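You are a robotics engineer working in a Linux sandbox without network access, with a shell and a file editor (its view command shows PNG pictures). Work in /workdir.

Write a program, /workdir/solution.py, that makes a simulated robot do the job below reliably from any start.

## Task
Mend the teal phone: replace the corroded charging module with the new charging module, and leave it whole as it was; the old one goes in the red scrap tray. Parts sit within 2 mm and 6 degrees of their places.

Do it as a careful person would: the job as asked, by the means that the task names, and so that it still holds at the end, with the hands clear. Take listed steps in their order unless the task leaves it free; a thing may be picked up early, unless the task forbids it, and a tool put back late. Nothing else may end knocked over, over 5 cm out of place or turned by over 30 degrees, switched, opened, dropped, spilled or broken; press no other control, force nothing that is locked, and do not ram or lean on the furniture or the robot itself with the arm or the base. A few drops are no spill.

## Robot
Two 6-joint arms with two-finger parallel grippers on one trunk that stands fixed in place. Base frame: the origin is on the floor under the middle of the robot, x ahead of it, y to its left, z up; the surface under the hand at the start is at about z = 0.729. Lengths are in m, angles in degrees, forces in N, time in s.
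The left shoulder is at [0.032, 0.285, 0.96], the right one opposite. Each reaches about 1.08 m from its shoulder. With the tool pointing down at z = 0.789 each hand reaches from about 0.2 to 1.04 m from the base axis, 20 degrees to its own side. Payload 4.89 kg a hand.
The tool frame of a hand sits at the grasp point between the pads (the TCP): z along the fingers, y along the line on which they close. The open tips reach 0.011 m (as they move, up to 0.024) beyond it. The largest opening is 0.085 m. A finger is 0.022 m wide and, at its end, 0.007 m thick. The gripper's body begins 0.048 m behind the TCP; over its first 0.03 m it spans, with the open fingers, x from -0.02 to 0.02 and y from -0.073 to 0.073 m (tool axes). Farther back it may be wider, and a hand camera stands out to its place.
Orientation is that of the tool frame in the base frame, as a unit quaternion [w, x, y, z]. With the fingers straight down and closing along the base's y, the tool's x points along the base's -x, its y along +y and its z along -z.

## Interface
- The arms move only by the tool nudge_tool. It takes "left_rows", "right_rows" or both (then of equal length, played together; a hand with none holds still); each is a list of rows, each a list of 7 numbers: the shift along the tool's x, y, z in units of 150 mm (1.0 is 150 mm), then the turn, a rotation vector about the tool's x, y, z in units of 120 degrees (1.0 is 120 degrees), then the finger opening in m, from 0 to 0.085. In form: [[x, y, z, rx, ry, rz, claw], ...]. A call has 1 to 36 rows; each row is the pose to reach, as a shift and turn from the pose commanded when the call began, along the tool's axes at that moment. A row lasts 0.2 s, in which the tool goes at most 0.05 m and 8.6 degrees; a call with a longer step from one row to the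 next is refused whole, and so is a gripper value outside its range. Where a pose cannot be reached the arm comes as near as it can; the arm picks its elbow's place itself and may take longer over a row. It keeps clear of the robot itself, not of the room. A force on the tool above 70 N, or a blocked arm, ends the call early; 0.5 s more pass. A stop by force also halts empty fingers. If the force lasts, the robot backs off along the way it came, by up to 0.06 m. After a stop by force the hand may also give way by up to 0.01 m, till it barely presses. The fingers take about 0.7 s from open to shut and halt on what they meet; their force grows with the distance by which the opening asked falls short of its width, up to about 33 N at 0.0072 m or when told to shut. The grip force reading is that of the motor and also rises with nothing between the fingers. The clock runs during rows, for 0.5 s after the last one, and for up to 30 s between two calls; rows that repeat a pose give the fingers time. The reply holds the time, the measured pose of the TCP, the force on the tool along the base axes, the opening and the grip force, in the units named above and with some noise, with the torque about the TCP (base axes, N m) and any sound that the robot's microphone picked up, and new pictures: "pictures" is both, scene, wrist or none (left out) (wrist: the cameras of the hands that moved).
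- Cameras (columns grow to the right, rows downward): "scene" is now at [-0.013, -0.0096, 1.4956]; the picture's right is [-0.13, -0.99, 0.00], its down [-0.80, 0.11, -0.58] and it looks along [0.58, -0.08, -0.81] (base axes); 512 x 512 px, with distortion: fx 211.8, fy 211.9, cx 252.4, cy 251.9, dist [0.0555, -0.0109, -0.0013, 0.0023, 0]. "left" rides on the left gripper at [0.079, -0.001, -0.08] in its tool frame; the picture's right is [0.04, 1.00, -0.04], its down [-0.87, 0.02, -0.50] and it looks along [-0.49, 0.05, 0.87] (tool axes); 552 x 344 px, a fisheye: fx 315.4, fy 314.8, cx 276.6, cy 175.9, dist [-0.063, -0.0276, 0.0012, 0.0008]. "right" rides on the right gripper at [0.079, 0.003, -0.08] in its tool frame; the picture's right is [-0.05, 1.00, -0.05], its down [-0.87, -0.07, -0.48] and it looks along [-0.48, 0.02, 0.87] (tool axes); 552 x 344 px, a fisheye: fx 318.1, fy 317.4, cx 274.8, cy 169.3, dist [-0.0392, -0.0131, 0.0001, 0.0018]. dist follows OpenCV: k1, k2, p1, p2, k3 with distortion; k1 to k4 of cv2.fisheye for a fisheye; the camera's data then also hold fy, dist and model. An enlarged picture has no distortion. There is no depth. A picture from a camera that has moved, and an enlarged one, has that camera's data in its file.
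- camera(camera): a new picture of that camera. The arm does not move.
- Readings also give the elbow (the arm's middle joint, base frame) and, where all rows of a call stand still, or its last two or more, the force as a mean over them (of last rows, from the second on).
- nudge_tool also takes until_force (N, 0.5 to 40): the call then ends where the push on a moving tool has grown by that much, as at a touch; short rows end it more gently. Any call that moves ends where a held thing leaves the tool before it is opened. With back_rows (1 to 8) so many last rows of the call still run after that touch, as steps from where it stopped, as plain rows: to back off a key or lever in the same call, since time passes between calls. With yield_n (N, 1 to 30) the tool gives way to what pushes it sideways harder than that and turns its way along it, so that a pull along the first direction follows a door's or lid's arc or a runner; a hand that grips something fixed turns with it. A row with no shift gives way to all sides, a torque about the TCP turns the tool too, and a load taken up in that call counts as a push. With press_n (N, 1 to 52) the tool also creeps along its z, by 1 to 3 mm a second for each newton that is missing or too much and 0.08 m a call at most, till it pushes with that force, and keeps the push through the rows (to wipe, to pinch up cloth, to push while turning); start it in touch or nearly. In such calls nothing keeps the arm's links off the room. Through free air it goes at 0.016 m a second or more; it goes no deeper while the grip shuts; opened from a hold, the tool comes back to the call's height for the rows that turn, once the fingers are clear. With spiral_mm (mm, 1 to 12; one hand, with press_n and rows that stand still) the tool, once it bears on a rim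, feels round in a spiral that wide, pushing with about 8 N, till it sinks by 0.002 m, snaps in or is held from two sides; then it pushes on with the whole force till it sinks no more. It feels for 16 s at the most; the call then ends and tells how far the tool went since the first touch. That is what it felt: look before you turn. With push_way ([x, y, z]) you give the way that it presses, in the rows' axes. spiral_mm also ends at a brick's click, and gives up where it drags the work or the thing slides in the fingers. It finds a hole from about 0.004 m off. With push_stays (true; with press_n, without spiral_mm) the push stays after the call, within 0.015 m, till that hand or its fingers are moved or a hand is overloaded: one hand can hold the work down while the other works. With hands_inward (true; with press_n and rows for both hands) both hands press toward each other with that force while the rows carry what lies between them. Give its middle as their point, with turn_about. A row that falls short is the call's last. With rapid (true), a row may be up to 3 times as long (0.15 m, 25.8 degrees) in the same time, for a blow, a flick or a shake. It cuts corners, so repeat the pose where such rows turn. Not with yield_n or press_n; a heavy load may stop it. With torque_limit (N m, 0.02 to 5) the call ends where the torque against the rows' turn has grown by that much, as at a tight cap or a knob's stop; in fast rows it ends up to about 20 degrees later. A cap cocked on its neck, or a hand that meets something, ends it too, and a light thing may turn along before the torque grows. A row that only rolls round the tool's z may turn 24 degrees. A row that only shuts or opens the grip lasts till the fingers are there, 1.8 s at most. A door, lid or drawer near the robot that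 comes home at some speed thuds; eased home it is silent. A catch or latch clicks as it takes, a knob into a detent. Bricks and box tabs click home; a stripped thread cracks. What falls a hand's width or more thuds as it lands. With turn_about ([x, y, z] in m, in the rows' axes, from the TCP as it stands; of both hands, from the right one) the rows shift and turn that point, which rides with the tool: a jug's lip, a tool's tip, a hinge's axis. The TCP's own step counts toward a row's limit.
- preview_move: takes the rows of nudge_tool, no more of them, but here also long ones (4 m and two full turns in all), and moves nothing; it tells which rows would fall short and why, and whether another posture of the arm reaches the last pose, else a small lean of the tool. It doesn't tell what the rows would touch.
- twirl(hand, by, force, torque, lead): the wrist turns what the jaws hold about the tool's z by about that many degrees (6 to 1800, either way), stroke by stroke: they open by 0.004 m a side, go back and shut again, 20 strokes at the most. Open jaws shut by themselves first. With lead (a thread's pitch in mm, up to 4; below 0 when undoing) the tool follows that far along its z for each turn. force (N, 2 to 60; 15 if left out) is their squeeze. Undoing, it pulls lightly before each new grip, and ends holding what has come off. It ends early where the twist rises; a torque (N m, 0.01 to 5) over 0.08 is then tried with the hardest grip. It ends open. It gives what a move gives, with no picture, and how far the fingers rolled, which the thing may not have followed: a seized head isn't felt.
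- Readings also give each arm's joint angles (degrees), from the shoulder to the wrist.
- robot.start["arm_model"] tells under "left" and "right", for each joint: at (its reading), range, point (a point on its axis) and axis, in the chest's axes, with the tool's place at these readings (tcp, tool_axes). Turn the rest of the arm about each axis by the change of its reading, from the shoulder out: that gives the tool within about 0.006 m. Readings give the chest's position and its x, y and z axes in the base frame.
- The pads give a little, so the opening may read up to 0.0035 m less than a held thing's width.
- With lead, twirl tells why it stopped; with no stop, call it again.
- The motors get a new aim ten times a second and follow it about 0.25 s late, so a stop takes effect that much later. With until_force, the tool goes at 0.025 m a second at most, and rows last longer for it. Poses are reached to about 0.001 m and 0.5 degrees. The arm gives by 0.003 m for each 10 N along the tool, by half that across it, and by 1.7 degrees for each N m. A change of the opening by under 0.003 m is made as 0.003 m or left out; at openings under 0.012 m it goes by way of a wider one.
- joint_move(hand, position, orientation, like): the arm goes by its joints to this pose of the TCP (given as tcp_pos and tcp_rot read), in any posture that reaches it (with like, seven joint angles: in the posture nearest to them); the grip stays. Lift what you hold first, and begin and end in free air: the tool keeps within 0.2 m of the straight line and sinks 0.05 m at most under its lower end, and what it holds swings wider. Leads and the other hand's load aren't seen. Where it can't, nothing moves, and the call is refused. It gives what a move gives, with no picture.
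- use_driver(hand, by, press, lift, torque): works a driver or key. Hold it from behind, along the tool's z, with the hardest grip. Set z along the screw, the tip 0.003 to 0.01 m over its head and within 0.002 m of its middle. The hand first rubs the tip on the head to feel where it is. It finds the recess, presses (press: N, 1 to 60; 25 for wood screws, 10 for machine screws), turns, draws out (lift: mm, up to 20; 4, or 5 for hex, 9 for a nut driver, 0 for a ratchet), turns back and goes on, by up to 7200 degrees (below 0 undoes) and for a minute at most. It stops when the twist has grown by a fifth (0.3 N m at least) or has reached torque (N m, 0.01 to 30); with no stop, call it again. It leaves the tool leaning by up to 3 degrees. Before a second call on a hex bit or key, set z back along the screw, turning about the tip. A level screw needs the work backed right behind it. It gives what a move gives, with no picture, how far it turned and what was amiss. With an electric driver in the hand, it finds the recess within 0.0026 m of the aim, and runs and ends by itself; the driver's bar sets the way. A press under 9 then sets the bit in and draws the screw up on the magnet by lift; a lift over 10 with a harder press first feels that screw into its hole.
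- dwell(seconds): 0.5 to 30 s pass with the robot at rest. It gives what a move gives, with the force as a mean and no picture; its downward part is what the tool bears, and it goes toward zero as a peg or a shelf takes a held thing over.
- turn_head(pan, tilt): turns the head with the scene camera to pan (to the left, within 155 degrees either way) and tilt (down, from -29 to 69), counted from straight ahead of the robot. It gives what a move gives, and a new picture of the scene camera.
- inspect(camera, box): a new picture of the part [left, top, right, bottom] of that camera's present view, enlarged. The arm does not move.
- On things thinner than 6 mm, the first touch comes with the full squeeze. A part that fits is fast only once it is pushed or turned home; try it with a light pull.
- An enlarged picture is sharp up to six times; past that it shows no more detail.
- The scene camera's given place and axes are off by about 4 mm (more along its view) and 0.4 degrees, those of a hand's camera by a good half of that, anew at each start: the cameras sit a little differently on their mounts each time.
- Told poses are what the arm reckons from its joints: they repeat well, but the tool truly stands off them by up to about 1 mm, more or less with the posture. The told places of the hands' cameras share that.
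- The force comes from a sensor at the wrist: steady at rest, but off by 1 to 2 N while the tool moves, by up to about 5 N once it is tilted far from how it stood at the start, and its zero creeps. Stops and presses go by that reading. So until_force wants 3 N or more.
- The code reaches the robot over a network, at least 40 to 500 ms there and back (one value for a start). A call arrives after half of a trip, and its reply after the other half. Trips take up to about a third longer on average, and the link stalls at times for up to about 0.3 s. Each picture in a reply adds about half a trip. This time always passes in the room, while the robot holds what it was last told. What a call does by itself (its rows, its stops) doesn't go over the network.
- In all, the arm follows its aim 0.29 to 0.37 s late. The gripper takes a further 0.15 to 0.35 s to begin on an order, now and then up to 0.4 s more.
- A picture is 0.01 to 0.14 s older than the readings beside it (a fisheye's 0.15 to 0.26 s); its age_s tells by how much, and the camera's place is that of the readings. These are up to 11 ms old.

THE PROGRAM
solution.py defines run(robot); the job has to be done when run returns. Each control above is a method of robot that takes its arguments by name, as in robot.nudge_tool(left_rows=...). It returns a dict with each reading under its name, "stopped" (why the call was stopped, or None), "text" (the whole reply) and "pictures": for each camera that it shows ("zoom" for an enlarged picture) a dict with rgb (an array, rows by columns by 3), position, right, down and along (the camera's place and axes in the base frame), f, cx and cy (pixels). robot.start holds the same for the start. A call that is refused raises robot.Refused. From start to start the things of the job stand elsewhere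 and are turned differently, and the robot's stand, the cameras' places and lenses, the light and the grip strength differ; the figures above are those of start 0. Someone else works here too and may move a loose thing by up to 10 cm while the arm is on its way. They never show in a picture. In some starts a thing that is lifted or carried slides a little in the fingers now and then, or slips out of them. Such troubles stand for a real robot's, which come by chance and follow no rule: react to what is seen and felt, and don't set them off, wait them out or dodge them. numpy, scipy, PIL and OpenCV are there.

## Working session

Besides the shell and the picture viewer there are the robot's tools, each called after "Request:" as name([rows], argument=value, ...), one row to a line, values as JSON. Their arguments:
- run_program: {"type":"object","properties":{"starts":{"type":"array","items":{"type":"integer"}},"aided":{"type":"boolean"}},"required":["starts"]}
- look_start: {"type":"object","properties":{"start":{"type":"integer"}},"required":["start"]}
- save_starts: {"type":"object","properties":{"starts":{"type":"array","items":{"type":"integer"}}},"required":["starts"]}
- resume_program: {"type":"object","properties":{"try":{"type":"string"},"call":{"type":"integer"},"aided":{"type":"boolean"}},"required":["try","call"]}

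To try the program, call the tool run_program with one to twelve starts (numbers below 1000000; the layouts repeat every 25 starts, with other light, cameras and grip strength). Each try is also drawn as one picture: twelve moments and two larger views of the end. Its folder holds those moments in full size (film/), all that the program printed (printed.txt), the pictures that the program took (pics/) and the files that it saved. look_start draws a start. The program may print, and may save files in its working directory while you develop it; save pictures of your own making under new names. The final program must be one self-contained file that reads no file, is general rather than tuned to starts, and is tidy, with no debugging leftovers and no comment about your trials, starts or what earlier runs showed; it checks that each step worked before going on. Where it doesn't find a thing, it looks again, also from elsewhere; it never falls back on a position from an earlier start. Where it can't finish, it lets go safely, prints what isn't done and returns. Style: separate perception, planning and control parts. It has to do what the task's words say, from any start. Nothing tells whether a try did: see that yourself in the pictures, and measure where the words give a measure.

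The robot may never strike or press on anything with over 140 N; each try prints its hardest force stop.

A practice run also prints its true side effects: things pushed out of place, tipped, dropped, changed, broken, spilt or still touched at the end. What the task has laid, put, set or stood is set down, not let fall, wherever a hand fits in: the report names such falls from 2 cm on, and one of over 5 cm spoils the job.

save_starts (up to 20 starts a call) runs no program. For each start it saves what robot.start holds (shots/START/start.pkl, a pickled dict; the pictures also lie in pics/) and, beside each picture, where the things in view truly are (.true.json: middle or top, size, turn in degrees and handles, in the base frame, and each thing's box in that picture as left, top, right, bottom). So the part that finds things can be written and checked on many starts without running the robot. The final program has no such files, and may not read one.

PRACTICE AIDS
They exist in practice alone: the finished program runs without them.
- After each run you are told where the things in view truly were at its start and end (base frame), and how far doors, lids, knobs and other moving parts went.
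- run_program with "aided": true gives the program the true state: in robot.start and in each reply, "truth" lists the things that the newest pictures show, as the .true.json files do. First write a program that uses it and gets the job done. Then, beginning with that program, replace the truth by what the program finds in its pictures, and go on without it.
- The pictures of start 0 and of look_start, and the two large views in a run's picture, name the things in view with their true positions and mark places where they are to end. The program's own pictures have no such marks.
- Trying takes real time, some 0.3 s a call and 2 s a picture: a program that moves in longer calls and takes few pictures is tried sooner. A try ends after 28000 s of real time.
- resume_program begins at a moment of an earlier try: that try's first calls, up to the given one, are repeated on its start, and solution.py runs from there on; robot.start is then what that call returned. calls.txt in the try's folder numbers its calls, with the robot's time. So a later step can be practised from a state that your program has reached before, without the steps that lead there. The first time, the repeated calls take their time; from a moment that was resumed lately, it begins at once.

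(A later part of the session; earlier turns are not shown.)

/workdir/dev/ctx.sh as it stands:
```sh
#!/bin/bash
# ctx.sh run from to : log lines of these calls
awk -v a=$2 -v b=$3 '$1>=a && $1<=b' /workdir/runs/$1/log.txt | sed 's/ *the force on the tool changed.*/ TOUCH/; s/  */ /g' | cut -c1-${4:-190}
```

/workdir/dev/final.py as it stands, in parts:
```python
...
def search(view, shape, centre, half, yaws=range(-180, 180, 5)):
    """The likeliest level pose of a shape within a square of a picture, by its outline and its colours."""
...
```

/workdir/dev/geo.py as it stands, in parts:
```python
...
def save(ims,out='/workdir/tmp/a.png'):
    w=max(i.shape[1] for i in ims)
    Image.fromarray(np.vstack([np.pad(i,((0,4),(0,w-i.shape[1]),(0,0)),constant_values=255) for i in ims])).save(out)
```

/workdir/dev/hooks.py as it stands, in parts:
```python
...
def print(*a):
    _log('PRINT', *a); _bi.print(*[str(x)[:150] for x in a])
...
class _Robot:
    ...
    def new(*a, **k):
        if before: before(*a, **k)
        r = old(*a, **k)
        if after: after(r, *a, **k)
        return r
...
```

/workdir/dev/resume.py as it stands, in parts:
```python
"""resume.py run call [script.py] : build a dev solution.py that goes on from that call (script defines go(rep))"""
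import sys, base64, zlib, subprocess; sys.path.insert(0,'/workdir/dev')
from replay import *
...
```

```bash
cd /workdir && dev/ctx.sh 020_start27 307 313 150;  dev/ctx.sh 020_start27 445 449 170 | grep -v search | tail -8; grep "fit speaker" runs/020_start27/log.txt | grep -v "(old)" | awk '$1>310' | head -5 | cut -c1-190; python3 - <<'E'
import glob,re
from PIL import Image
def Z(r,k): return Image.open(sorted(glob.glob(f'/workdir/runs/{r}/pics/*_zoom.png'),key=lambda f:int(f.split('/')[-1].split('_')[0]))[k-1]).resize((480,480))
L=[l for l in open('/workdir/runs/020_start27/log.txt') if 'fit speaker' in l]
k=[int(re.search(r'(\d+)\] score',l)[1]) for l in L if 440<int(l.split()[0])<448][-1]
f=[int(re.search(r'(\d+)\] score',l)[1]) for l in L if int(l.split()[0])>310 and '(old)' not in l]
ims=[Z('020_start27',68),Z('020_start27',70),Z('020_start27',k),Z('020_start27',f[0] if f else 76),Z('020_start28',19),Z('020_start28',20)]
M=Image.new('RGB',(1440,960)); [M.paste(x,(i%3*480,i//3*480)) for i,x in enumerate(ims)]; M.save('/tmp/o.png')
E
```

```text
307 638.2 mv tip (-218.4 -155.0 -25.6 | -0.4 0.3 0.1) err [ 0.02 0.08 -0.1 ] w 52.8/48.1 g 20 f [0.1 0.7 0.8] 
308 639.6 mv tip (-218.8 -155.4 -18.1 | -0.4 0.3 0.1) err [0.32 0.58 0.4 ] w 52.8/48.1 g 21 f [-0.5 0.3 0. ] 
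308 639.6 -carry
308 639.6 DROP speaker box []
309 644.8 mv tip (-98.2 -42.4 17.5 | -0.0 0.5 0.3) err [0. 0. 0.] w 48.3/48.1 g 0 f [-0.4 0.3 0.8] ft the tool
309 644.8 PRINT Trying again: TEST DROP: the held thing left the tool
309 644.8 -let_go
310 646.7 mv tip (-98.1 -42.5 19.8 | -0.0 0.5 0.3) err [0. 0. 0.] w 59.5/59.1 g 0 f [-0.5 0.3 0.8] 
311 647.7 mv tip (-98.3 -42.1 31.8 | -0.0 0.5 0.3) err [ 0.2 -0.3 0. ] w 59.5/59.1 g 0 f [-0.5 0.4 0.2] 
311 647.7 == put_in speaker box
312 649.8 mv tip (-97.8 -42.3 47.2 | -0.0 -0.0 0.1) err [-0.09 -0.12 0.1 ] w 69.4/69.1 g 0 f [-0.2 -0.1 0.3] 
313 649.8 fit speaker box [67] score 0.00 seat (-45.3 -42.4 14.0 | -0.2 0.2 0.1) chg (0.0 -0.0 0.0 | -0.0 0.0 -0.0) vs truth(old) [ 95.04 135.51 35.28
313 649.8 -seek speaker box
447 968.5 fit speaker box [128] score 0.31 seat (277.1 -142.8 -23.0 | 79.8 3.7 -2.0) chg (0.1 -2.9 -4.7 | 1.9 3.7 -2.0) vs truth(old) [ 553.44 -134.45 6.36] yaw 169.9 til
447 968.5 fit speaker box [128] score 0.27 seat (251.2 -126.8 2.8 | -94.6 2.1 -1.0) chg (0.4 -6.0 8.3 | 2.5 2.1 -1.0) vs truth(old) [ 524.51 -123.82 32.14] yaw -4.5 tilt 
447 968.5 fit speaker box [128] score 0.29 seat (251.8 -127.4 1.7 | -96.5 -0.2 -0.5) chg (-1.3 2.8 -2.9 | 0.6 -0.2 -0.5) vs truth(old) [ 525.29 -124.42 31.05] yaw -6.4 ti
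448 973.2 mv tip (198.6 -136.3 75.0 | 41.5 -1.6 -4.2) err [0. 0. 0.] w 74.2/69.1 g 0 f [-4.8 3. 2. ] stops so far: 1, the hardest at 100 N ): the force on the tool passed
448 973.2 PRINT Trying again: stopped in row 9 (right hand): the force on the tool passed its limit at 100 N (the readings are from after the stop); the commanded pose is
448 973.2 -let_go
448 973.2 == put_in speaker box
449 978.7 mv tip (-290.2 107.5 35.7 | 89.9 -0.2 0.6) err [ 1.95 -1.61 -7.42] w 69.4/69.1 g 0 f [0. 0.2 0.4] stops so far: 1, the hardest at 100 N 
395 837.3   fit speaker box [105] score 0.60 seat (-235.8 106.2 14.4 | 89.7 -0.7 -0.3) chg (0.8 -0.2 -0.1 | -0.3 -0.7 -0.3) vs truth [-0.31  3.04 -1.25] yaw 179.8 tilt 177
395 837.3   fit speaker box [105] score 0.00 seat (-236.0 114.4 14.5 | 90.0 0.0 0.0) chg (-0.0 0.0 -0.0 | -0.0 0.0 -0.0) vs truth [-2.24 11.   -1.19] yaw -179.9 tilt 177
395 837.3   fit speaker box [105] score 0.00 seat (-236.0 115.2 14.4 | 90.0 8.0 0.0) chg (-0.0 -0.0 0.0 | -0.0 0.0 0.0) vs truth [-2.26 11.13 -1.23] yaw -179.9 tilt 177
395 837.3   fit speaker box [105] score 0.00 seat (-236.0 113.7 14.5 | 90.0 -8.0 0.0) chg (0.0 0.0 0.0 | -0.0 0.0 0.0) vs truth [-2.21 10.87 -1.17] yaw -179.9 tilt 177
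395 837.3   fit speaker box [105] score 0.00 seat (-236.0 116.1 14.2 | 90.0 18.0 -0.0) chg (0.0 0.0 0.0 | -0.0 0.0 0.0) vs truth [-2.3  11.27 -1.3 ] yaw -179.9 tilt 177
```

View /tmp/o.png

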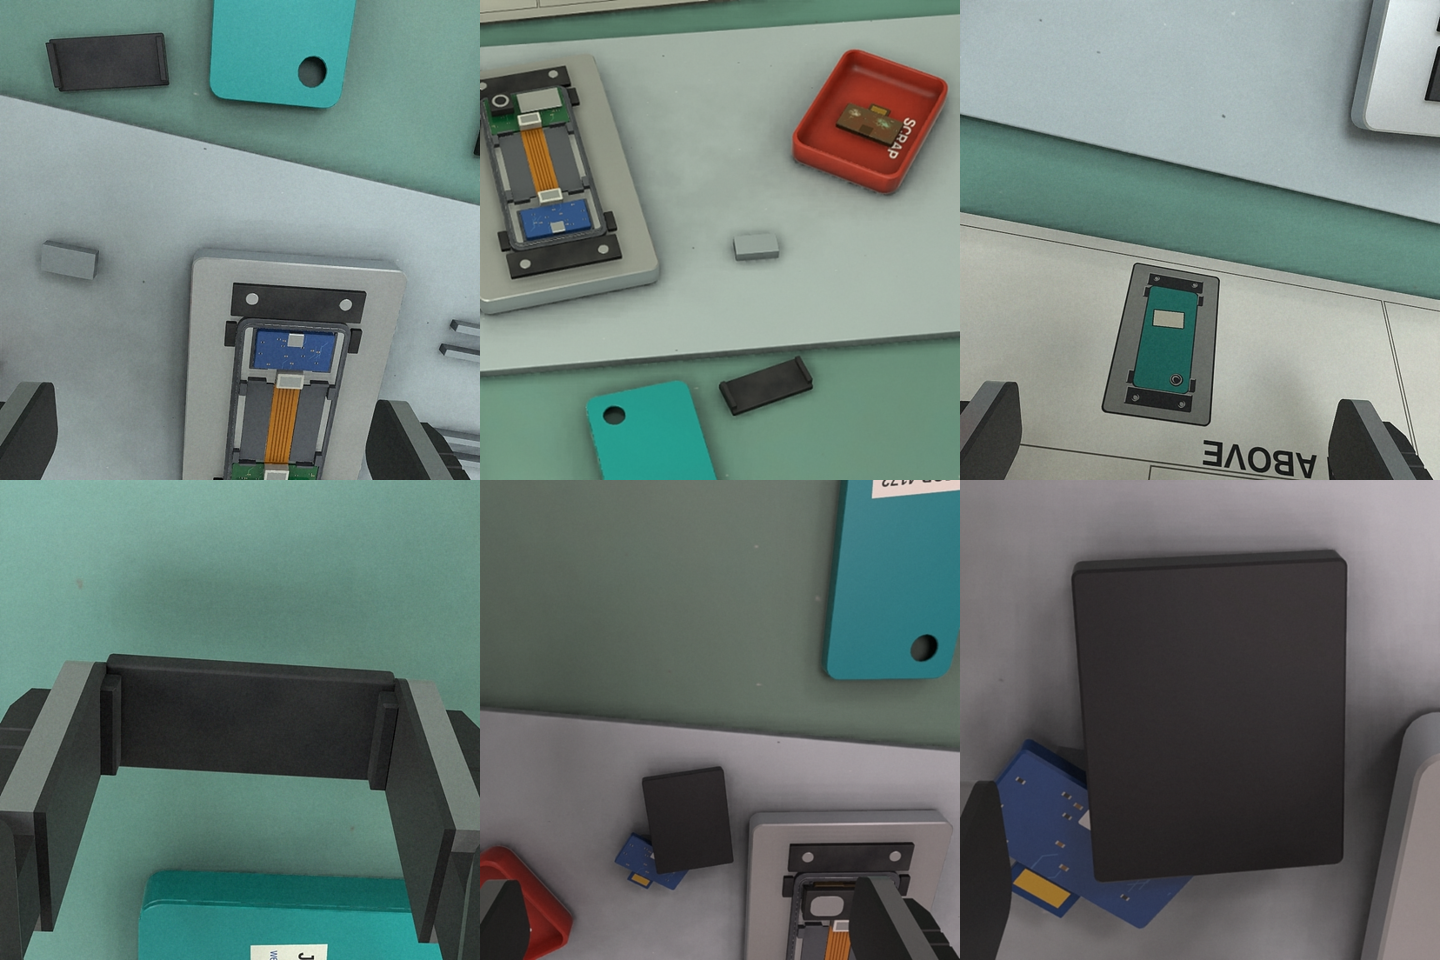

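```bash
cd /workdir
cat > dev/drops.py <<'E'
"""list drops of runs: where the part landed and how many seeks it took"""
import sys; sys.path.insert(0,'/workdir/dev')
from replay import *
import re
for run in sys.argv[1:]:
    L=open(run+'/log.txt').read().splitlines()
    for i,l in enumerate(L):
        if 'PRINT Trying' in l and 'left the tool' in l:
            j=next((k for k in range(i+1,len(L)) if '-grasp' in L[k] or 'PRINT' in L[k] or '-turn_over' in L[k]),len(L)-1)
            seg=L[i:j]; f=[x for x in seg if ' fit ' in x]; n=sum('-seek' in x for x in seg)
            nxt=next((x for x in L[j:j+14] if 'PRINT' in x),'')
            if not f: continue
            s=re.sub(r'chg \([^)]*\)','',f[-1]); tilt=int(s.split()[-1]) if 'tilt' in s else -1; sc=float(re.search(r'score (\S+)',s)[1])
            if n>1 or tilt>8 or nxt or sc<0.85 or os.environ.get('ALL'): print(run[5:],l.split()[0],'T' if 'TEST' in l else 'REAL','seeks',n,' '.join(s.split()[3:]),nxt[30:70])
E
python3 dev/drops.py runs/020_start*
```

```text
020_start26 30 T seeks 2 back cover [14, 15] score 0.96 seat (-55.9 0.7 2.4 | 0.7 -5.9 -0.5) vs truth [ 0.17 -0.54 0.37] yaw -0.3 tilt 6 
020_start26 66 T seeks 1 battery [19, 20] score 0.94 seat (-115.5 -72.1 -13.6 | 0.8 -12.6 11.5) vs truth [0.93 0.41 0.3 ] yaw -0.8 tilt 16 
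020_start26 155 T seeks 1 corroded module [34, 35] score 0.80 seat (-0.0 0.1 1.8 | -0.9 0.2 -2.4) vs truth [ 0.09 -0.25 0.81] yaw 0.1 tilt 0 the scrap tray is no longer where it sto
020_start27 29 T seeks 2 back cover [14, 15] score 0.94 seat (-28.0 -0.5 0.8 | -0.5 -1.5 0.2) vs truth [ 0.85 0.24 -0.14] yaw -0.4 tilt 1 
020_start27 123 T seeks 2 link strip [33, 34] score 0.89 seat (-131.8 147.1 -21.8 | 179.6 13.0 1.5) vs truth [ 0.33 -0.37 0.99] yaw -179.5 tilt 12 
020_start27 161 T seeks 1 corroded module [38, 39] score 0.86 seat (17.3 -83.4 -23.1 | 1.3 -0.3 0.5) vs truth [ 0.29 0.67 -1. ] yaw -0.6 tilt 0 the scrap tray is no longer where it sto
020_start27 260 T seeks 2 link strip [62, 63] score 0.96 seat (-111.9 137.4 -22.3 | 179.8 -0.0 0.4) vs truth [-0.04 0.26 -0.6 ] yaw 179.9 tilt 0 
020_start27 309 T seeks 8 speaker box [91, 92] score 0.23 seat (235.3 -133.2 1.3 | -87.5 8.8 20.7) vs truth(old) [389.84 106.51 22.98] yaw -89.0 tilt 0 the speaker box is not to be seen
020_start28 30 T seeks 2 back cover [14, 15] score 0.63 seat (-8.4 -0.2 4.0 | -0.8 -4.6 -0.1) vs truth [ 0.46 0.5 -0.32] yaw -0.2 tilt 4 
020_start28 66 T seeks 4 battery [34] score 0.28 seat (63.7 121.8 -7.2 | -6.1 -6.1 0.3) vs truth(old) [123.64 231.79 8.28] yaw 168.5 tilt 168 the battery is not to be seen
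020_start31 58 T seeks 1 battery [16, 17] score 0.80 seat (-50.1 -57.9 -6.9 | 1.5 -0.3 10.4) vs truth [ 0.59 -0.91 -1.07] yaw -0.6 tilt 10 
020_start31 103 T seeks 1 link strip [23, 24] score 0.65 seat (-151.5 -43.2 -23.2 | -177.1 2.9 1.2) vs truth [ 0.24 -0.53 2.47] yaw 179.8 tilt 7 
020_start31 132 T seeks 1 corroded module [28, 29] score 0.83 seat (36.5 -97.1 -16.8 | -67.1 13.5 -11.2) vs truth [ 0.49 -0.33 -0.79] yaw -1.8 tilt 18 
020_start31 173 T seeks 2 new module [42, 43] score 0.98 seat (-4.9 -108.4 -14.3 | -26.1 0.7 -0.2) vs truth [-0.12 -0.3 0.63] yaw -0.2 tilt 0 
020_start31 223 T seeks 3 link strip [61, 62] score 0.89 seat (-121.2 -33.4 -14.2 | 169.3 26.4 -4.3) vs truth [ 0.37 -0.83 -0.18] yaw 179.3 tilt 27 
020_start31 364 T seeks 2 back cover [81, 82] score 0.97 seat (-182.5 18.8 -25.4 | 1.2 -3.1 -0.4) vs truth [ 0.26 -0.31 -0.47] yaw 0.1 tilt 3 stopped in row 4 (right hand): the held 
020_start32 29 REAL seeks 1 back cover [11, 12] score 0.75 seat (-0.2 -0.1 0.9 | 0.3 -0.2 0.0) vs truth [-0.42 -0.35 -1.28] yaw -0.1 tilt 0 
020_start32 58 T seeks 1 battery [16, 17] score 0.78 seat (-0.5 0.1 1.0 | 0.3 -0.2 0.0) vs truth [-0.53 0.09 -1.44] yaw 0.0 tilt 0 
020_start32 87 T seeks 2 speaker box [24, 25] score 0.76 seat (-67.8 -160.2 -23.7 | 11.2 -19.7 0.7) vs truth [-1.96 -0.23 1.7 ] yaw 0.0 tilt 27 
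020_start32 124 T seeks 1 link strip [29, 30] score 0.70 seat (-83.2 45.5 -5.7 | -0.2 -0.2 0.3) vs truth [ 0.35 0.15 -1.25] yaw 0.4 tilt 0 
020_start32 153 REAL seeks 0 corroded module [33] score 0.96 seat (-0.0 0.1 -0.2 | 0.0 0.2 -0.1) vs truth [ 0.39 -0.09 -1.32] yaw -0.3 tilt 0 TEST DROP: the held thing left the tool
020_start32 164 T seeks 2 corroded module [46, 47] score 0.88 seat (42.3 -89.7 -16.1 | -26.1 13.8 -10.9) vs truth [-0.11 -0.65 -1.19] yaw -1.1 tilt 17 the fingers do not get down beside the c
020_start32 295 T seeks 2 link strip [73, 74] score 0.90 seat (-90.9 49.4 -5.9 | 0.0 -0.1 -0.4) vs truth [-0.34 -0.5 -1.43] yaw -0.3 tilt 0 
020_start32 344 T seeks 1 speaker box [79, 80] score 0.80 seat (-73.1 -173.7 -28.2 | 2.4 0.4 0.8) vs truth [-0.63 -0.21 0.92] yaw 0.1 tilt 0 
020_start32 450 T seeks 2 back cover [101, 102] score 0.95 seat (-85.3 -3.4 -1.0 | 2.4 -8.3 -0.6) vs truth [-0.47 0.37 -1.15] yaw -0.0 tilt 9 
```

```bash
cd /workdir && cat build.sh && wc -l src/* dev/* && cat src/1_model.py
```

```text
#!/bin/bash
# build.sh [dev [drop chance]]
cd /workdir; cat src/[1-6]_*.py > solution.py; cp solution.py dev/final.py
[ "$1" = dev ] && cat dev/hooks.py >> solution.py
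[ -n "$2" ] && printf '\n_DROPS = %s\n' $2 >> solution.py
python3 -c "import solution" 
   289 src/1_model.py
   326 src/2_perception.py
   108 src/3_planning.py
   125 src/4_control.py
   189 src/5_scout.py
   233 src/6_job.py
    52 dev/bundle.py
     1 dev/cal0.pkl
    42 dev/calib0.py
     3 dev/ctx.sh
    14 dev/drops.py
    27 dev/e1.py
    15 dev/e2.py
    12 dev/e3.py
    24 dev/e4.py
    26 dev/e5.py
    27 dev/e6.py
    17 dev/e7.py
     6 dev/e8.py
    21 dev/e9.py
     3 dev/ed.py
  1270 dev/final.py
    61 dev/fitgeo.py
    37 dev/geo.py
   101 dev/hooks.py
    22 dev/inhand.py
    83 dev/lib0.py
     9 dev/mat.py
    10 dev/refit.py
    73 dev/replay.py
    25 dev/resume.py
    11 dev/resume_tail.py
    13 dev/show.py
    16 dev/slides.py
    12 dev/tools.py
  3303 total
"""Mend the teal phone: swap its corroded charging module for the new one.

The right hand takes the phone apart from the top (cover, battery, speaker, link strip), lays the parts on the
bench mat, puts the corroded module in the scrap tray and builds the phone up again round the new module.

Sections: geometry, what the things look like, perception, planning, control, the job.
Poses are 4 x 4 matrices in metres. A part's frame lies in the middle of its top face with z up; once the part
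is fitted, x points to the phone's camera end. The phone's frame lies amid the holder's four screw heads.
"""
from collections import Counter
from contextlib import suppress
from dataclasses import dataclass, replace

import cv2
import numpy as np
from scipy import fft
from scipy.optimize import least_squares
from scipy.spatial.transform import Rotation

MM = 1e-3


class Setback(Exception):
    """A step went wrong in a way that another attempt may put right."""


# ======================================================================================================
# Geometry
# ======================================================================================================

inv = np.linalg.inv


def pose(position=(0, 0, 0), yaw=0.0, pitch=0.0, roll=0.0):
    matrix = np.eye(4)
    matrix[:3, :3] = Rotation.from_euler("ZYX", [yaw, pitch, roll], degrees=True).as_matrix()
    matrix[:3, 3] = position
    return matrix


def twist(vector):
    """The pose of a shift (first three numbers) and a rotation vector (last three)."""
    matrix = np.eye(4)
    matrix[:3, :3] = Rotation.from_rotvec(vector[3:]).as_matrix()
    matrix[:3, 3] = vector[:3]
    return matrix


def untwist(matrix):
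    return np.r_[matrix[:3, 3], Rotation.from_matrix(matrix[:3, :3]).as_rotvec()]


def apply(matrix, points):
    return np.asarray(points, float) @ matrix[:3, :3].T + matrix[:3, 3]


def shifted(matrix, by):
    return pose(by) @ matrix


def raised(matrix, by):
    return shifted(matrix, (0, 0, by))


def at_height(matrix, z):
    return raised(matrix, z - matrix[2, 3])


def yaw_of(matrix):
    return np.degrees(np.arctan2(matrix[1, 0] - matrix[0, 1], matrix[0, 0] + matrix[1, 1]))


def tilt_of(matrix):
    return np.degrees(np.arccos(np.clip(matrix[2, 2], -1, 1)))


def levelled(matrix):
    return pose(matrix[:3, 3], yaw_of(matrix))


def apart(first, second):
    """Level distance between two poses."""
    return np.linalg.norm(first[:2, 3] - second[:2, 3])


def wrap(angle):
    return (angle + 180) % 360 - 180


def square(centre, half):
    """Corners of a level square."""
    return np.asarray(centre) + half * np.array([[1, 1, 0], [1, -1, 0], [-1, -1, 0], [-1, 1, 0]])


def blocked(points, eye, boxes):
    """Which points are hidden from the eye by axis-parallel boxes, each a (low corner, high corner)."""
    hidden = np.zeros(len(points), bool)
    rays = eye - points + 1e-12
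    for low, high in boxes:
        first, second = (low - points) / rays, (high - points) / rays
        enter, leave = np.minimum(first, second).max(1), np.maximum(first, second).min(1)
        hidden |= (enter < leave) & (leave > 0) & (enter < 1)
    return hidden


# ======================================================================================================
# What the things look like: millimetres at nominal size; the true size is measured on the holder
# ======================================================================================================

COLOURS = {
    "teal": (35, 115, 120), "blue": (55, 85, 140), "brown": (115, 85, 62), "orange": (205, 122, 42),
    "yellow": (215, 180, 60), "red": (170, 42, 36), "black": (48, 48, 48), "white": (190, 190, 190),
}


@dataclass(frozen=True)
class Block:
    """A box; one without thickness is a print on a face."""
    colour: str
    centre: tuple
    half: tuple
    top: float = 0.0
    thick: float = 0.0
    radius: float = 0.0             # of the corners, seen from above
    bevel: float = 0.0              # radius of the upper and lower edges
    yaw: float = 0.0
    sides: tuple = (0, 1, 2, 3)     # those that show as an edge: +x, +y, -x, -y


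@dataclass(frozen=True)
class Hold:
    """A way to take a part."""
    width: float                    # between the fingers
    depth: float                    # of the fingertips below the part's top
    at: tuple = (0, 0)
    yaw: float = 0.0
    play: float = 7.0               # how much wider than the part the fingers come down


@dataclass(frozen=True)
class Part:
    name: str
    blocks: tuple
    seat: tuple                     # x and z of the part's frame in the phone's
    holds: tuple                    # those for which the fingers have room inside the phone
    spare_holds: tuple
    press_opening: float = 0.0      # of the fingers, for pressing it home
    press_yaw: float = 0.0


def module_blocks(board, port):
    return (Block(board, (0, 0), (11.5, 20.9), thick=4.4, radius=1.2, bevel=0.65),
            Block(port, (-7.5, 0), (3.8, 4.15), top=0.15, sides=(0, 1, 3)),
            Block(board, (16.3, 0), (4.5, 7.25), top=-2.65, thick=1.75, sides=(0, 1, 3)),
            Block("yellow", (16.45, 0), (2.45, 5.3), top=-2.65))


COVER = Part("back cover", (
    Block("teal", (0, 0), (69.0, 31.4), thick=12.2, radius=7.7, bevel=1.0),
    Block("white", (-23.0, -2.1), (11.65, 18.95), yaw=4.0),
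), seat=(0, 12.7), holds=(Hold(62.9, 9.0),), spare_holds=(Hold(62.9, 9.0, (-35, 0)), Hold(62.9, 9.0, (35, 0))))
BATTERY = Part("battery", (
    Block("black", (0, 0), (29.25, 23.0), thick=7.6, radius=1.5, bevel=1.15),
    Block("white", (-7.3, 0), (14.75, 18.9)),
    Block("yellow", (20.35, 0), (2.75, 22.05)),
), seat=(-0.9, 10.2), holds=(Hold(46.0, 6.0),),
    spare_holds=(Hold(58.5, 6.0, yaw=90), Hold(46.0, 6.0, (-20, 0)), Hold(58.5, 6.0, (0, -14), 90),
                 Hold(46.0, 6.0, (20, 0)), Hold(58.5, 6.0, (0, 14), 90)))
SPEAKER = Part("speaker box", (
    Block("black", (0, 0), (11.2, 26.5), thick=4.4, radius=1.0, bevel=1.05),
    Block("white", (0, -13.6), (7.4, 9.5), radius=5.4),
    Block("black", (0, -25.0), (10.0, 1.3), top=-4.4, thick=4.8, sides=()),
    Block("black", (0, 25.0), (10.0, 1.3), top=-4.4, thick=4.8, sides=()),
), seat=(-52.8, 10.5), holds=(Hold(53.2, 6.2),), spare_holds=tuple(Hold(22.4, 5.0, (0, y), 90) for y in (0, -16, 16)))
STRIP = Part("link strip", (
    Block("orange", (0, 0), (30.2, 7.3), top=-6.55, thick=0.9, sides=(1, 3)),
    Block("white", (-34.85, 0), (4.75, 7.35), thick=5.8, bevel=0.5),
    Block("white", (34.85, 0), (4.75, 7.35), thick=5.8, bevel=0.5),
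    Block("white", (-34.85, 0), (3.2, 5.8)),
    Block("white", (34.85, 0), (3.2, 5.8)),
), seat=(-0.9, 9.0), holds=(Hold(14.7, 4.2, (31, 0)),), spare_holds=(Hold(14.7, 4.2, (-31, 0)),),
    press_opening=63, press_yaw=90)
MODULE_ENDS = (Hold(23.0, 3.4, (0, -12), 90), Hold(23.0, 3.4, (0, 12), 90))
OLD_MODULE = Part("corroded module", module_blocks("brown", "brown"), seat=(-52.8, 5.9),
                  holds=(Hold(23.0, 3.6, yaw=90, play=4), Hold(41.8, 3.4, play=3)), spare_holds=MODULE_ENDS)
NEW_MODULE = Part("new module", module_blocks("blue", "white"), seat=(-52.8, 5.9),
                  holds=(Hold(41.8, 3.4, play=5), Hold(23.0, 3.6, yaw=90, play=4)), spare_holds=MODULE_ENDS)

STACK = (STRIP, SPEAKER, BATTERY, COVER)       # what lies over the module, in the order of fitting

SCREWS = np.array([(x * 80.5, y * 25.1, 0) for x in (-1, 1) for y in (-1, 1)])
SCREW_RADIUS = 3.2
HOLDER_PLATE = Block("white", (0, 0), (100.3, 57.5), top=-4.2, thick=16.8, radius=6.0)
CLOSED_PHONE = (
    HOLDER_PLATE,
    Block("black", (-80.4, 0), (10.8, 35.4), thick=4.0),
    Block("black", (80.4, 0), (10.8, 35.4), thick=4.0),
    *(replace(block, top=COVER.seat[1]) for block in COVER.blocks),
)
BOARD_LEVEL = -21.0         # parts board and bench mat, in the phone's frame
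MAT_LEVEL = -28.4
TRAY_HALF = (50.0, 40.0)
TRAY_FLOOR = 4.0            # above the board
TRAY_HEIGHT = 20.0
PROUD = 1.2                 # a part that lies in its seat stands so much higher till it is pressed home


class Shape:
    """Blocks at their true size, as outline points with normals and as coloured points on the top faces."""

    def __init__(self, blocks, scale=1.0):
        unit = scale * MM
        size = max(np.hypot(*np.add(np.abs(block.centre), block.half)) for block in blocks)
        outline = [(owner, *spot) for owner, block in enumerate(blocks) for spot in self._outline(block, size / 16)]
        self.owners, points, self.normals = map(np.array, zip(*outline))
        self.points = points * unit
        self.radius = size * unit
        self.height = max(block.thick - block.top for block in blocks) * unit
        self.thick, self.bevel = np.array([(block.thick, block.bevel) for block in blocks])[self.owners].T * unit
        self.solids = [self._core(block) * unit for block in blocks if block.thick]
        self.faces = [(block.colour, self._face(block, blocks[i + 1:]) * unit) for i, block in enumerate(blocks)]

    @staticmethod
    def _frame(block):
        return pose((*block.centre, block.top), block.yaw)

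    @staticmethod
    def _core(block):
        half = np.subtract(block.half, 0.1 + 0.3 * max(block.radius, block.bevel))
        skin = 0.1 + 0.3 * block.bevel
        return np.array([[*(block.centre - half), block.top - block.thick + skin],
                         [*(block.centre + half), block.top - skin]])

    @classmethod
    def _outline(cls, block, spacing):
        for side in block.sides:
            frame = cls._frame(block) @ pose(yaw=90 * side)
            out, along = block.half[::-1] if side % 2 else block.half
            straight = along - max(block.radius, 1.0)
            spots = [(out, y, 1, 0) for y in np.linspace(-straight, straight, max(3, round(2 * straight / spacing)))]
            if block.radius > 2:
                spots += [(out + block.radius * (np.cos(a) - 1), along + block.radius * (np.sin(a) - 1),
                           np.cos(a), np.sin(a)) for a in np.radians([18, 36, 54, 72])]
            for x, y, *normal in spots:
                yield apply(frame, (x, y, 0)), frame[:3, :2] @ normal

    @classmethod
    def _face(cls, block, above):
        steps = np.linspace(-0.85, 0.85, 9)
        points = apply(cls._frame(block), [(x * block.half[0], y * block.half[1], 0) for x in steps for y in steps])
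        for other in above:
            bare = (np.abs(apply(inv(cls._frame(other)), points)[:, :2]) > np.add(other.half, 1.0)).any(1)
            points = points[bare] if bare.any() else points
        return points

    def surround(self, margin):
        """Points round the shape, about a margin outside it."""
        return self.points + margin * self.normals

    def outline_from(self, eye):
        """The outline points for an eye in the shape's frame, which of them it sees and which lie at a wall's foot."""
        sight = eye - self.points
        lean = np.arctan2((sight * self.normals).sum(1), sight[:, 2])
        foot = (lean > 0) & (self.thick > 0)
        drop = np.where(foot, self.thick - self.bevel, self.bevel) + self.bevel * np.sin(lean)
        points = self.points - self.normals * (self.bevel * (1 - np.cos(lean)))[:, None] - np.outer(drop, (0, 0, 1))
        return points, ~blocked(points, eye, self.solids), foot


MAX_OPENING = 0.085


def finger_reach(opening):
    """How far the fingertips stand beyond the grasp point; the linkage pushes them out as it shuts."""
    return np.interp(opening / MM, [0, 8, 15, 25, 35, 45, 55, 65, 75, 85],
                     [24.0, 24.3, 24.3, 23.9, 23.2, 21.8, 20.1, 17.7, 14.6, 11.0]) * MM


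def finger_boxes(opening):
    """Boxes round the pads, links and body of a gripper, in the hand's frame."""
    side, tip = opening / 2 / MM, -finger_reach(opening) / MM
    boxes = [((-38, -45, 48), (38, 45, 150))]
    for x, near, far, low, high in ((12, side - 1, side + 9, tip - 1, tip + 40),
                                    (15, side + 5, side + 24, tip + 14, tip + 60),
                                    (21, side + 5, 75, tip + 36, 90)):
        boxes += [((-x, near, low), (x, far, high)), ((-x, -far, low), (x, -near, high))]
    return np.array(boxes) * MM
```

```bash
cd /workdir && cat src/2_perception.py
```

```text
# ======================================================================================================
# Perception
# ======================================================================================================

def told_pose(picture):
    """A camera's pose as the robot tells it: x right, y down, z along the view."""
    matrix = pose(picture["position"])
    axes = np.column_stack([picture["right"], picture["down"], picture["along"]])
    matrix[:3, :3] = Rotation.from_matrix(axes).as_matrix()
    return matrix


def chroma(rgb):
    logs = np.log(np.asarray(rgb, float) + 12)
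    return logs[..., [0, 2]] - logs[..., [1]]


class Camera:
    """Takes enlarged pictures of chosen places. It rides on the given hand, or else stands still."""

    def __init__(self, robot, name, picture, hand=None):
        self.robot, self.name, self.lens, self.hand = robot, name, picture, hand
        self.mount = inv(hand.pose) @ told_pose(picture) if hand else told_pose(picture)
        self.correction = np.eye(4)
        self.balance = np.ones(3)

    def pixels(self, points):
        """Where points lie in the camera's own, distorted picture."""
        local = apply(inv(self.hand.pose @ self.mount if self.hand else self.mount), points)
        flat = local[:, :2] / np.maximum(local[:, 2:], 1e-3)
        radius = np.linalg.norm(flat, axis=1, keepdims=True) + 1e-9
        k = self.lens.get("dist", (0, 0))
        if self.lens.get("model") == "fisheye":
            angle = np.arctan(radius)
            flat = flat * angle * (1 + k[0] * angle ** 2 + k[1] * angle ** 4) / radius
        else:
            flat = flat * (1 + k[0] * np.minimum(radius, 1.3) ** 2 + k[1] * np.minimum(radius, 1.3) ** 4)
        return flat * self.lens["f"] + (self.lens["cx"], self.lens["cy"])

    def look(self, points):
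        size = np.array(self.lens["rgb"].shape[1::-1])
        pixels = self.pixels(points)
        low = np.clip(np.floor(pixels.min(0)), 0, size - 24)
        high = np.clip(np.ceil(pixels.max(0)), low + 24, size)
        reply = self.robot.inspect(camera=self.name, box=[int(v) for v in (*low, *high)])
        return View(reply["pictures"]["zoom"], self)


class View:
    """An enlarged picture, free of distortion, with the camera's place."""

    def __init__(self, picture, camera):
        self.camera = camera
        self.told = told_pose(picture)
        self.focal, self.centre = picture["f"], np.array([picture["cx"], picture["cy"]])
        self.rgb = cv2.GaussianBlur(np.asarray(picture["rgb"], np.float32), (0, 0), 0.8)
        self.light = np.percentile(self.rgb.mean(2), 80)
        self.fingers = (camera.hand.pose, finger_boxes(camera.hand.width)) if camera.hand else None

    @property
    def pose(self):
        return self.told @ self.camera.correction

    @property
    def eye(self):
        return self.pose[:3, 3]

    def project(self, points, correction=None):
        local = apply(inv(self.pose if correction is None else self.told @ correction), points)
        return local[..., :2] / np.maximum(local[..., 2:], 1e-3) * self.focal + self.centre

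    def pixel_size(self, point):
        return apply(inv(self.pose), point)[2] / self.focal

    def slide(self, point, z):
        """The point at height z that looks the same as the given one."""
        return self.eye + (point - self.eye) * (z - self.eye[2]) / (point[2] - self.eye[2])

    def shows(self, points):
        """Which points lie in the picture and clear of the fingers."""
        pixels = self.project(points)
        seen = ((pixels > 3) & (pixels < np.array(self.rgb.shape[1::-1]) - 4)).all(-1)
        if self.fingers:
            to_hand = inv(self.fingers[0])
            seen &= ~blocked(apply(to_hand, points), apply(to_hand, self.eye), self.fingers[1])
        return seen

    def colours(self, points):
        """The colours seen at a two-dimensional array of points."""
        pixels = self.project(points).astype(np.float32)
        seen = cv2.remap(self.rgb, pixels[..., 0], pixels[..., 1], cv2.INTER_LINEAR, borderMode=cv2.BORDER_REPLICATE)
        return seen * self.camera.balance

    def plan(self, centre, half, step):
        """A level grid of points (rows along x, columns along y) and the colours seen on it."""
        offsets = np.arange(-round(half / step), round(half / step) + 1) * step
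        points = np.stack(np.meshgrid(offsets, offsets, [0.0], indexing="ij"), -1)[:, :, 0] + centre
        return points, self.colours(points)

    def likeness(self, rgb, colour):
        """From 0 to 1, how well colours of this picture pass for a named one, be it paler or deeper."""
        seen, wanted = chroma(rgb), chroma(COLOURS[colour])
        strength = np.clip(seen @ wanted / (wanted @ wanted + 1e-9), 0.6, 1.8)
        miss = np.linalg.norm(seen - strength[..., None] * wanted, axis=-1) / (0.17 + 0.12 * np.linalg.norm(wanted))
        shade = np.log((rgb.mean(-1) + 12) / (self.light + 12))
        darkest, lightest = {"black": (-9, -0.65), "white": (-0.45, 9), "brown": (-1.3, -0.2)}.get(colour, (-1.6, 9))
        return np.exp(-0.5 * (miss ** 2 + ((shade - np.clip(shade, darkest, lightest)) / 0.2) ** 2))

    def colour_match(self, shape, place):
        """How well the picture bears a shape's colours where it would lie."""
        marks = [self.likeness(self.colours(apply(place, points)[None])[0], colour).mean()
                 for colour, points in shape.faces]
        return np.sqrt(marks[0] * np.mean(marks))


@dataclass
class Sighting:
    pose: np.ndarray
    score: float


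def best(sightings):
    return max(sightings, key=lambda sighting: sighting.score)


def edge_directions(rgb):
    """Edge strength (0 to 1) and doubled edge angle at each pixel, as complex numbers."""
    smooth = cv2.GaussianBlur(np.log(rgb + 25).astype(np.float32), (0, 0), 1.1)
    along_x, along_y = np.gradient(smooth, axis=(0, 1))
    field = ((along_x + 1j * along_y) ** 2).sum(2)
    return field / ((along_x ** 2 + along_y ** 2).sum(2) + 0.04 ** 2)


def search(view, shape, centre, half, yaws=range(-180, 180, 5)):
    """The likeliest level pose of a shape within a square of a picture, by its outline and its colours."""
    step = shape.radius / 32
    margin = 44
    grid, rgb = view.plan(centre, half + margin * step, step)
    field = edge_directions(rgb) * view.shows(grid.reshape(-1, 3)).reshape(grid.shape[:2])
    size = [fft.next_fast_len(n) for n in field.shape]
    spectrum = fft.fft2(field.astype(np.complex64), size)
    candidates = []
    for yaw in yaws:
        place = pose(centre, yaw)
        points, seen, _ = shape.outline_from(apply(inv(place), view.eye))
        flat = np.array([view.slide(point, centre[2]) for point in apply(place, points[seen])]) - centre
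        cells = np.round(flat[:, :2] / step).astype(int) % size
        normals = shape.normals[seen] @ place[:3, :3].T
        template = np.zeros(size, np.complex64)
        np.add.at(template, tuple(cells.T), (normals[:, 0] + 1j * normals[:, 1]) ** 2 / len(normals))
        scores = fft.ifft2(spectrum * fft.fft2(template).conj()).real
        scores = scores[margin:len(grid) - margin, margin:len(grid) - margin]
        for _ in range(4):
            row, column = np.unravel_index(scores.argmax(), scores.shape)
            candidates.append((scores[row, column], grid[row + margin, column + margin], yaw))
            scores[max(row - 8, 0):row + 9, max(column - 8, 0):column + 9] = 0
    found = Sighting(pose(centre), 0.0)
    for outline_score, position, yaw in sorted(candidates, key=lambda candidate: -candidate[0]):
        if outline_score <= found.score:
            break
        place = pose(position, yaw)
        found = best([found, Sighting(place, outline_score * view.colour_match(shape, place))])
    return found


def resemblance(first, second):
    """From 0 to 1, how well two colours of one picture pass for the same surface."""
    shade = np.log((first.mean(-1) + 12) / (second.mean(-1) + 12))
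    return np.exp(-0.5 * (np.sum((chroma(first) - chroma(second)) ** 2, -1) / 0.18 ** 2 + shade ** 2 / 0.35 ** 2))


def trace_edges(view, points, normals, along, span, inside):
    """For each point, how far along its normal a face of the inside colour ends, and whether it clearly does."""
    step, flank = 0.7 * view.pixel_size(points.mean(0)), 5
    count = max(4, int(np.ceil(span / step)))
    offsets = np.arange(-count - flank, count + flank + 1) * step
    lines = points[:, None] + normals[:, None] * offsets[:, None]
    profile = np.mean([view.colours(lines + along[:, None] * k * step) for k in (-4, -2, 0, 2, 4)], 0)
    slope = 2 * np.linalg.norm(np.gradient(np.sqrt(profile + 4), axis=1), axis=2)[:, flank:-flank]
    within = resemblance(profile, inside[:, None])
    ends = 0.1 + within[:, :-2 * flank] * (1 - 0.6 * within[:, 2 * flank:])
    offsets = offsets[flank:-flank]
    crest = np.zeros_like(slope, bool)
    crest[:, 1:-1] = (slope[:, 1:-1] > slope[:, :-2]) & (slope[:, 1:-1] >= slope[:, 2:])
    merit = crest * slope ** 2 / (slope ** 2 + 0.5 ** 2) * ends * np.exp(-0.7 * (offsets / offsets[-1]) ** 2)
    peak = np.clip(merit.argmax(1), 1, 2 * count - 1)
    before, top, after = (slope[np.arange(len(points)), peak + k] for k in (-1, 0, 1))
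    fraction = np.clip(0.5 * (after - before) / np.maximum(2 * top - before - after, 1e-6), -0.5, 0.5)
    return offsets[peak] + fraction * step, crest.any(1) & (top > 0.25)


def sight_planes(view, shape, place, span, sunk):
    """Outline points of a shape, each with the plane through the eye and the edge seen near it.

    Also returns how many points were looked for. The wall feet of a sunk shape are taken to be hidden.
    """
    local, seen, foot = shape.outline_from(apply(inv(place), view.eye))
    usable = seen & view.shows(apply(place, local)) & ~(foot & sunk)
    if not usable.any():
        return np.zeros((0, 3)), np.zeros((0, 4)), 0
    faces = np.array([np.median(view.colours(apply(place, face)[None])[0], 0) for _, face in shape.faces])
    walls = view.colours(apply(place, local + np.outer(0.4 * shape.thick, (0, 0, 1)))[None])[0]
    inside = np.where(foot[:, None], walls, faces[shape.owners])[usable]
    points, normals = apply(place, local[usable]), shape.normals[usable] @ place[:3, :3].T
    along = np.cross(normals, place[:3, 2])
    offsets, clear = trace_edges(view, points, normals, along, span, inside)
    planes = np.cross(points + normals * offsets[:, None] - view.eye, along)[clear]
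    planes /= np.linalg.norm(planes, axis=1, keepdims=True)
    return local[usable][clear], np.column_stack([planes, planes @ view.eye]), usable.sum()


def fit(views, shape, guess, freedom, sunk=False, spans=(2.5, 1.5, 0.9, 0.6)):
    """Draw a shape's outline onto the edges in some pictures.

    freedom is how far the guess may be off, in its own frame: three shifts (mm) and three turns (degrees).
    The score is the share of the outline that was found, times the match of the colours.
    """
    unit = np.r_[np.multiply(freedom[:3], MM), np.radians(freedom[3:])]
    change, place = np.zeros(6), guess
    for span in spans:
        anchors, planes, sought = zip(*(sight_planes(view, shape, place, span * MM, sunk) for view in views))
        anchors, planes = np.vstack(anchors), np.vstack(planes)
        if len(anchors) < 15:
            return Sighting(guess, 0.0)
        for _ in range(7):
            miss = ((apply(place, anchors) * planes[:, :3]).sum(1) - planes[:, 3]) / MM
            across = planes[:, :3] @ place[:3, :3]
            slopes = np.column_stack([across, np.cross(anchors, across)]) * unit / MM
            weighted = slopes.T / (1 + (miss / (0.3 * span)) ** 2) / (0.5 * span) ** 2
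            change = change - np.linalg.solve(weighted @ slopes + np.eye(6), weighted @ miss + change)
            place = guess @ twist(change * unit)
    found = np.sum(np.abs(miss) < 0.35) / sum(sought)
    return Sighting(place, found * np.sqrt(max(view.colour_match(shape, place) for view in views)))


def recognise(view, shape, near, half, levels):
    """The likeliest pose of a shape that lies within a square round a point, at about one of some heights."""
    starts = [search(view, shape, view.slide(near, z), half).pose for z in levels]
    return best(fit([view], shape, start, (6, 6, 10, 10, 10, 6)) for start in starts)


def find_screw(view, near, half):
    """The pixel of the bright screw head on a black clamp that lies near a point, or None."""
    step, radius = 0.25 * MM, SCREW_RADIUS * MM
    grid, rgb = view.plan(near, half + 2 * radius, step)
    reach = round(2 * radius / step)
    disc = (np.hypot(*np.mgrid[-reach:reach + 1, -reach:reach + 1]) * step < radius).astype(np.float32)
    scores = cv2.matchTemplate(np.log(rgb.mean(2) + 12).astype(np.float32), disc, cv2.TM_CCOEFF_NORMED)
    row, column = np.unravel_index(scores.argmax(), scores.shape)
    if scores[row, column] < 0.7:
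        return None
    centre = grid[row + reach, column + reach]
    angles = np.linspace(0, 2 * np.pi, 32, endpoint=False)
    normals = np.column_stack([np.cos(angles), np.sin(angles), 0 * angles])
    terms = np.column_stack([normals[:, :2], np.ones(len(angles))])
    for span in (1.2 * MM, 0.7 * MM):
        rim = centre + radius * normals
        offsets, clear = trace_edges(view, rim, normals, np.cross(normals, (0, 0, 1)), span, view.colours([[centre]])[0])
        if not (clear & view.shows(rim)).all():
            return None
        solution = np.linalg.lstsq(terms, offsets, rcond=None)[0]
        centre, radius = centre + (*solution[:2], 0), radius + solution[2]
    return view.project(centre) if np.std(offsets - terms @ solution) < 0.09 * MM else None


def survey_holder(marks, guess):
    """The phone's pose and size and the hand camera's true seat, from (view, screw, pixel) marks.

    Also returns the typical miss, in mm.
    """
    unit = np.array([0.02, 0.02, 0.02, 10, 0.04, *[2 * MM] * 3, *np.radians([0.3] * 3)])

    def unpack(values):
        values = values * unit
        return guess @ pose(values[:3], values[3]), 1 + values[4], twist(values[5:])

    def misses(values):
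        phone, scale, correction = unpack(values)
        return np.concatenate([(view.project(apply(phone, screw * scale * MM), correction) - pixel)
                               * view.pixel_size(phone[:3, 3]) / MM for view, screw, pixel in marks])

    solution = least_squares(lambda values: np.r_[misses(values) / 0.1, values], np.zeros(len(unit)), loss="soft_l1",
                             f_scale=2.0).x
    return (*unpack(solution), np.median(np.abs(misses(solution))))


def balance_white(view, phone):
    """Set a camera's colour balance by the bare sides of the grey holder and the board beside it."""
    points = [(x, y, z) for x in range(-60, 61, 10) for y, z in ((-75, -21), (-48, -4), (48, -4), (75, -21))]
    view.camera.balance = np.ones(3)
    rgb = view.colours(apply(phone, np.array(points) * MM)[None])[0] + 1
    view.camera.balance = 1 / np.clip(np.median(rgb / rgb.mean(1, keepdims=True), axis=0), 0.75, 1.3)


def find_tray(view, centre, half):
    """The red tray (x along its length) within a square at half its height."""
    step = 2 * MM
    grid, rgb = view.plan(centre, half, step)
    tint = chroma(rgb)
    red = ((tint[..., 0] > 0.4) & (tint[..., 1] > -0.6 * tint[..., 0])).astype(np.float32)
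    red = cv2.morphologyEx(red, cv2.MORPH_CLOSE, np.ones((5, 5), np.uint8))
    seen = view.shows(grid.reshape(-1, 3)).reshape(red.shape).astype(np.float32)
    offsets = np.stack([*np.mgrid[-40:41, -40:41], np.zeros((81, 81))], -1) * step
    most, found = 0.0, Sighting(pose(centre), 0.0)
    for yaw in range(-90, 90, 5):
        inside = (np.abs(apply(pose(yaw=-yaw), offsets))[..., :2] < np.multiply(TRAY_HALF, MM)).all(2)
        kernel = cv2.GaussianBlur((inside / inside.sum()).astype(np.float32), (0, 0), 2)
        evidence, share = (cv2.filter2D(layer, -1, kernel, borderType=cv2.BORDER_CONSTANT)
                           for layer in ((2 * red - 1) * seen, seen))
        peak = np.unravel_index(evidence.argmax(), evidence.shape)
        if evidence[peak] > most:
            most, found = evidence[peak], Sighting(pose(grid[peak], yaw), evidence[peak] / max(share[peak], 0.35))
    return found


def find_free_mat(view, centre, half):
    """A grid on the bench, and how far each of its points lies from anything that is not bare green mat."""
    step = 3 * MM
    grid, rgb = view.plan(centre, half, step)
    tint = chroma(cv2.GaussianBlur(rgb, (0, 0), 1.0))
    green = (tint.sum(2) < -0.2) & (tint[..., 0] < -0.1) & (np.abs(edge_directions(rgb)) < 0.8)
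    green &= view.shows(grid.reshape(-1, 3)).reshape(green.shape)
    room = cv2.distanceTransform(np.pad(green, 1).astype(np.uint8), cv2.DIST_L2, 5)[1:-1, 1:-1]
    return grid.reshape(-1, 3), room.ravel() * step
```

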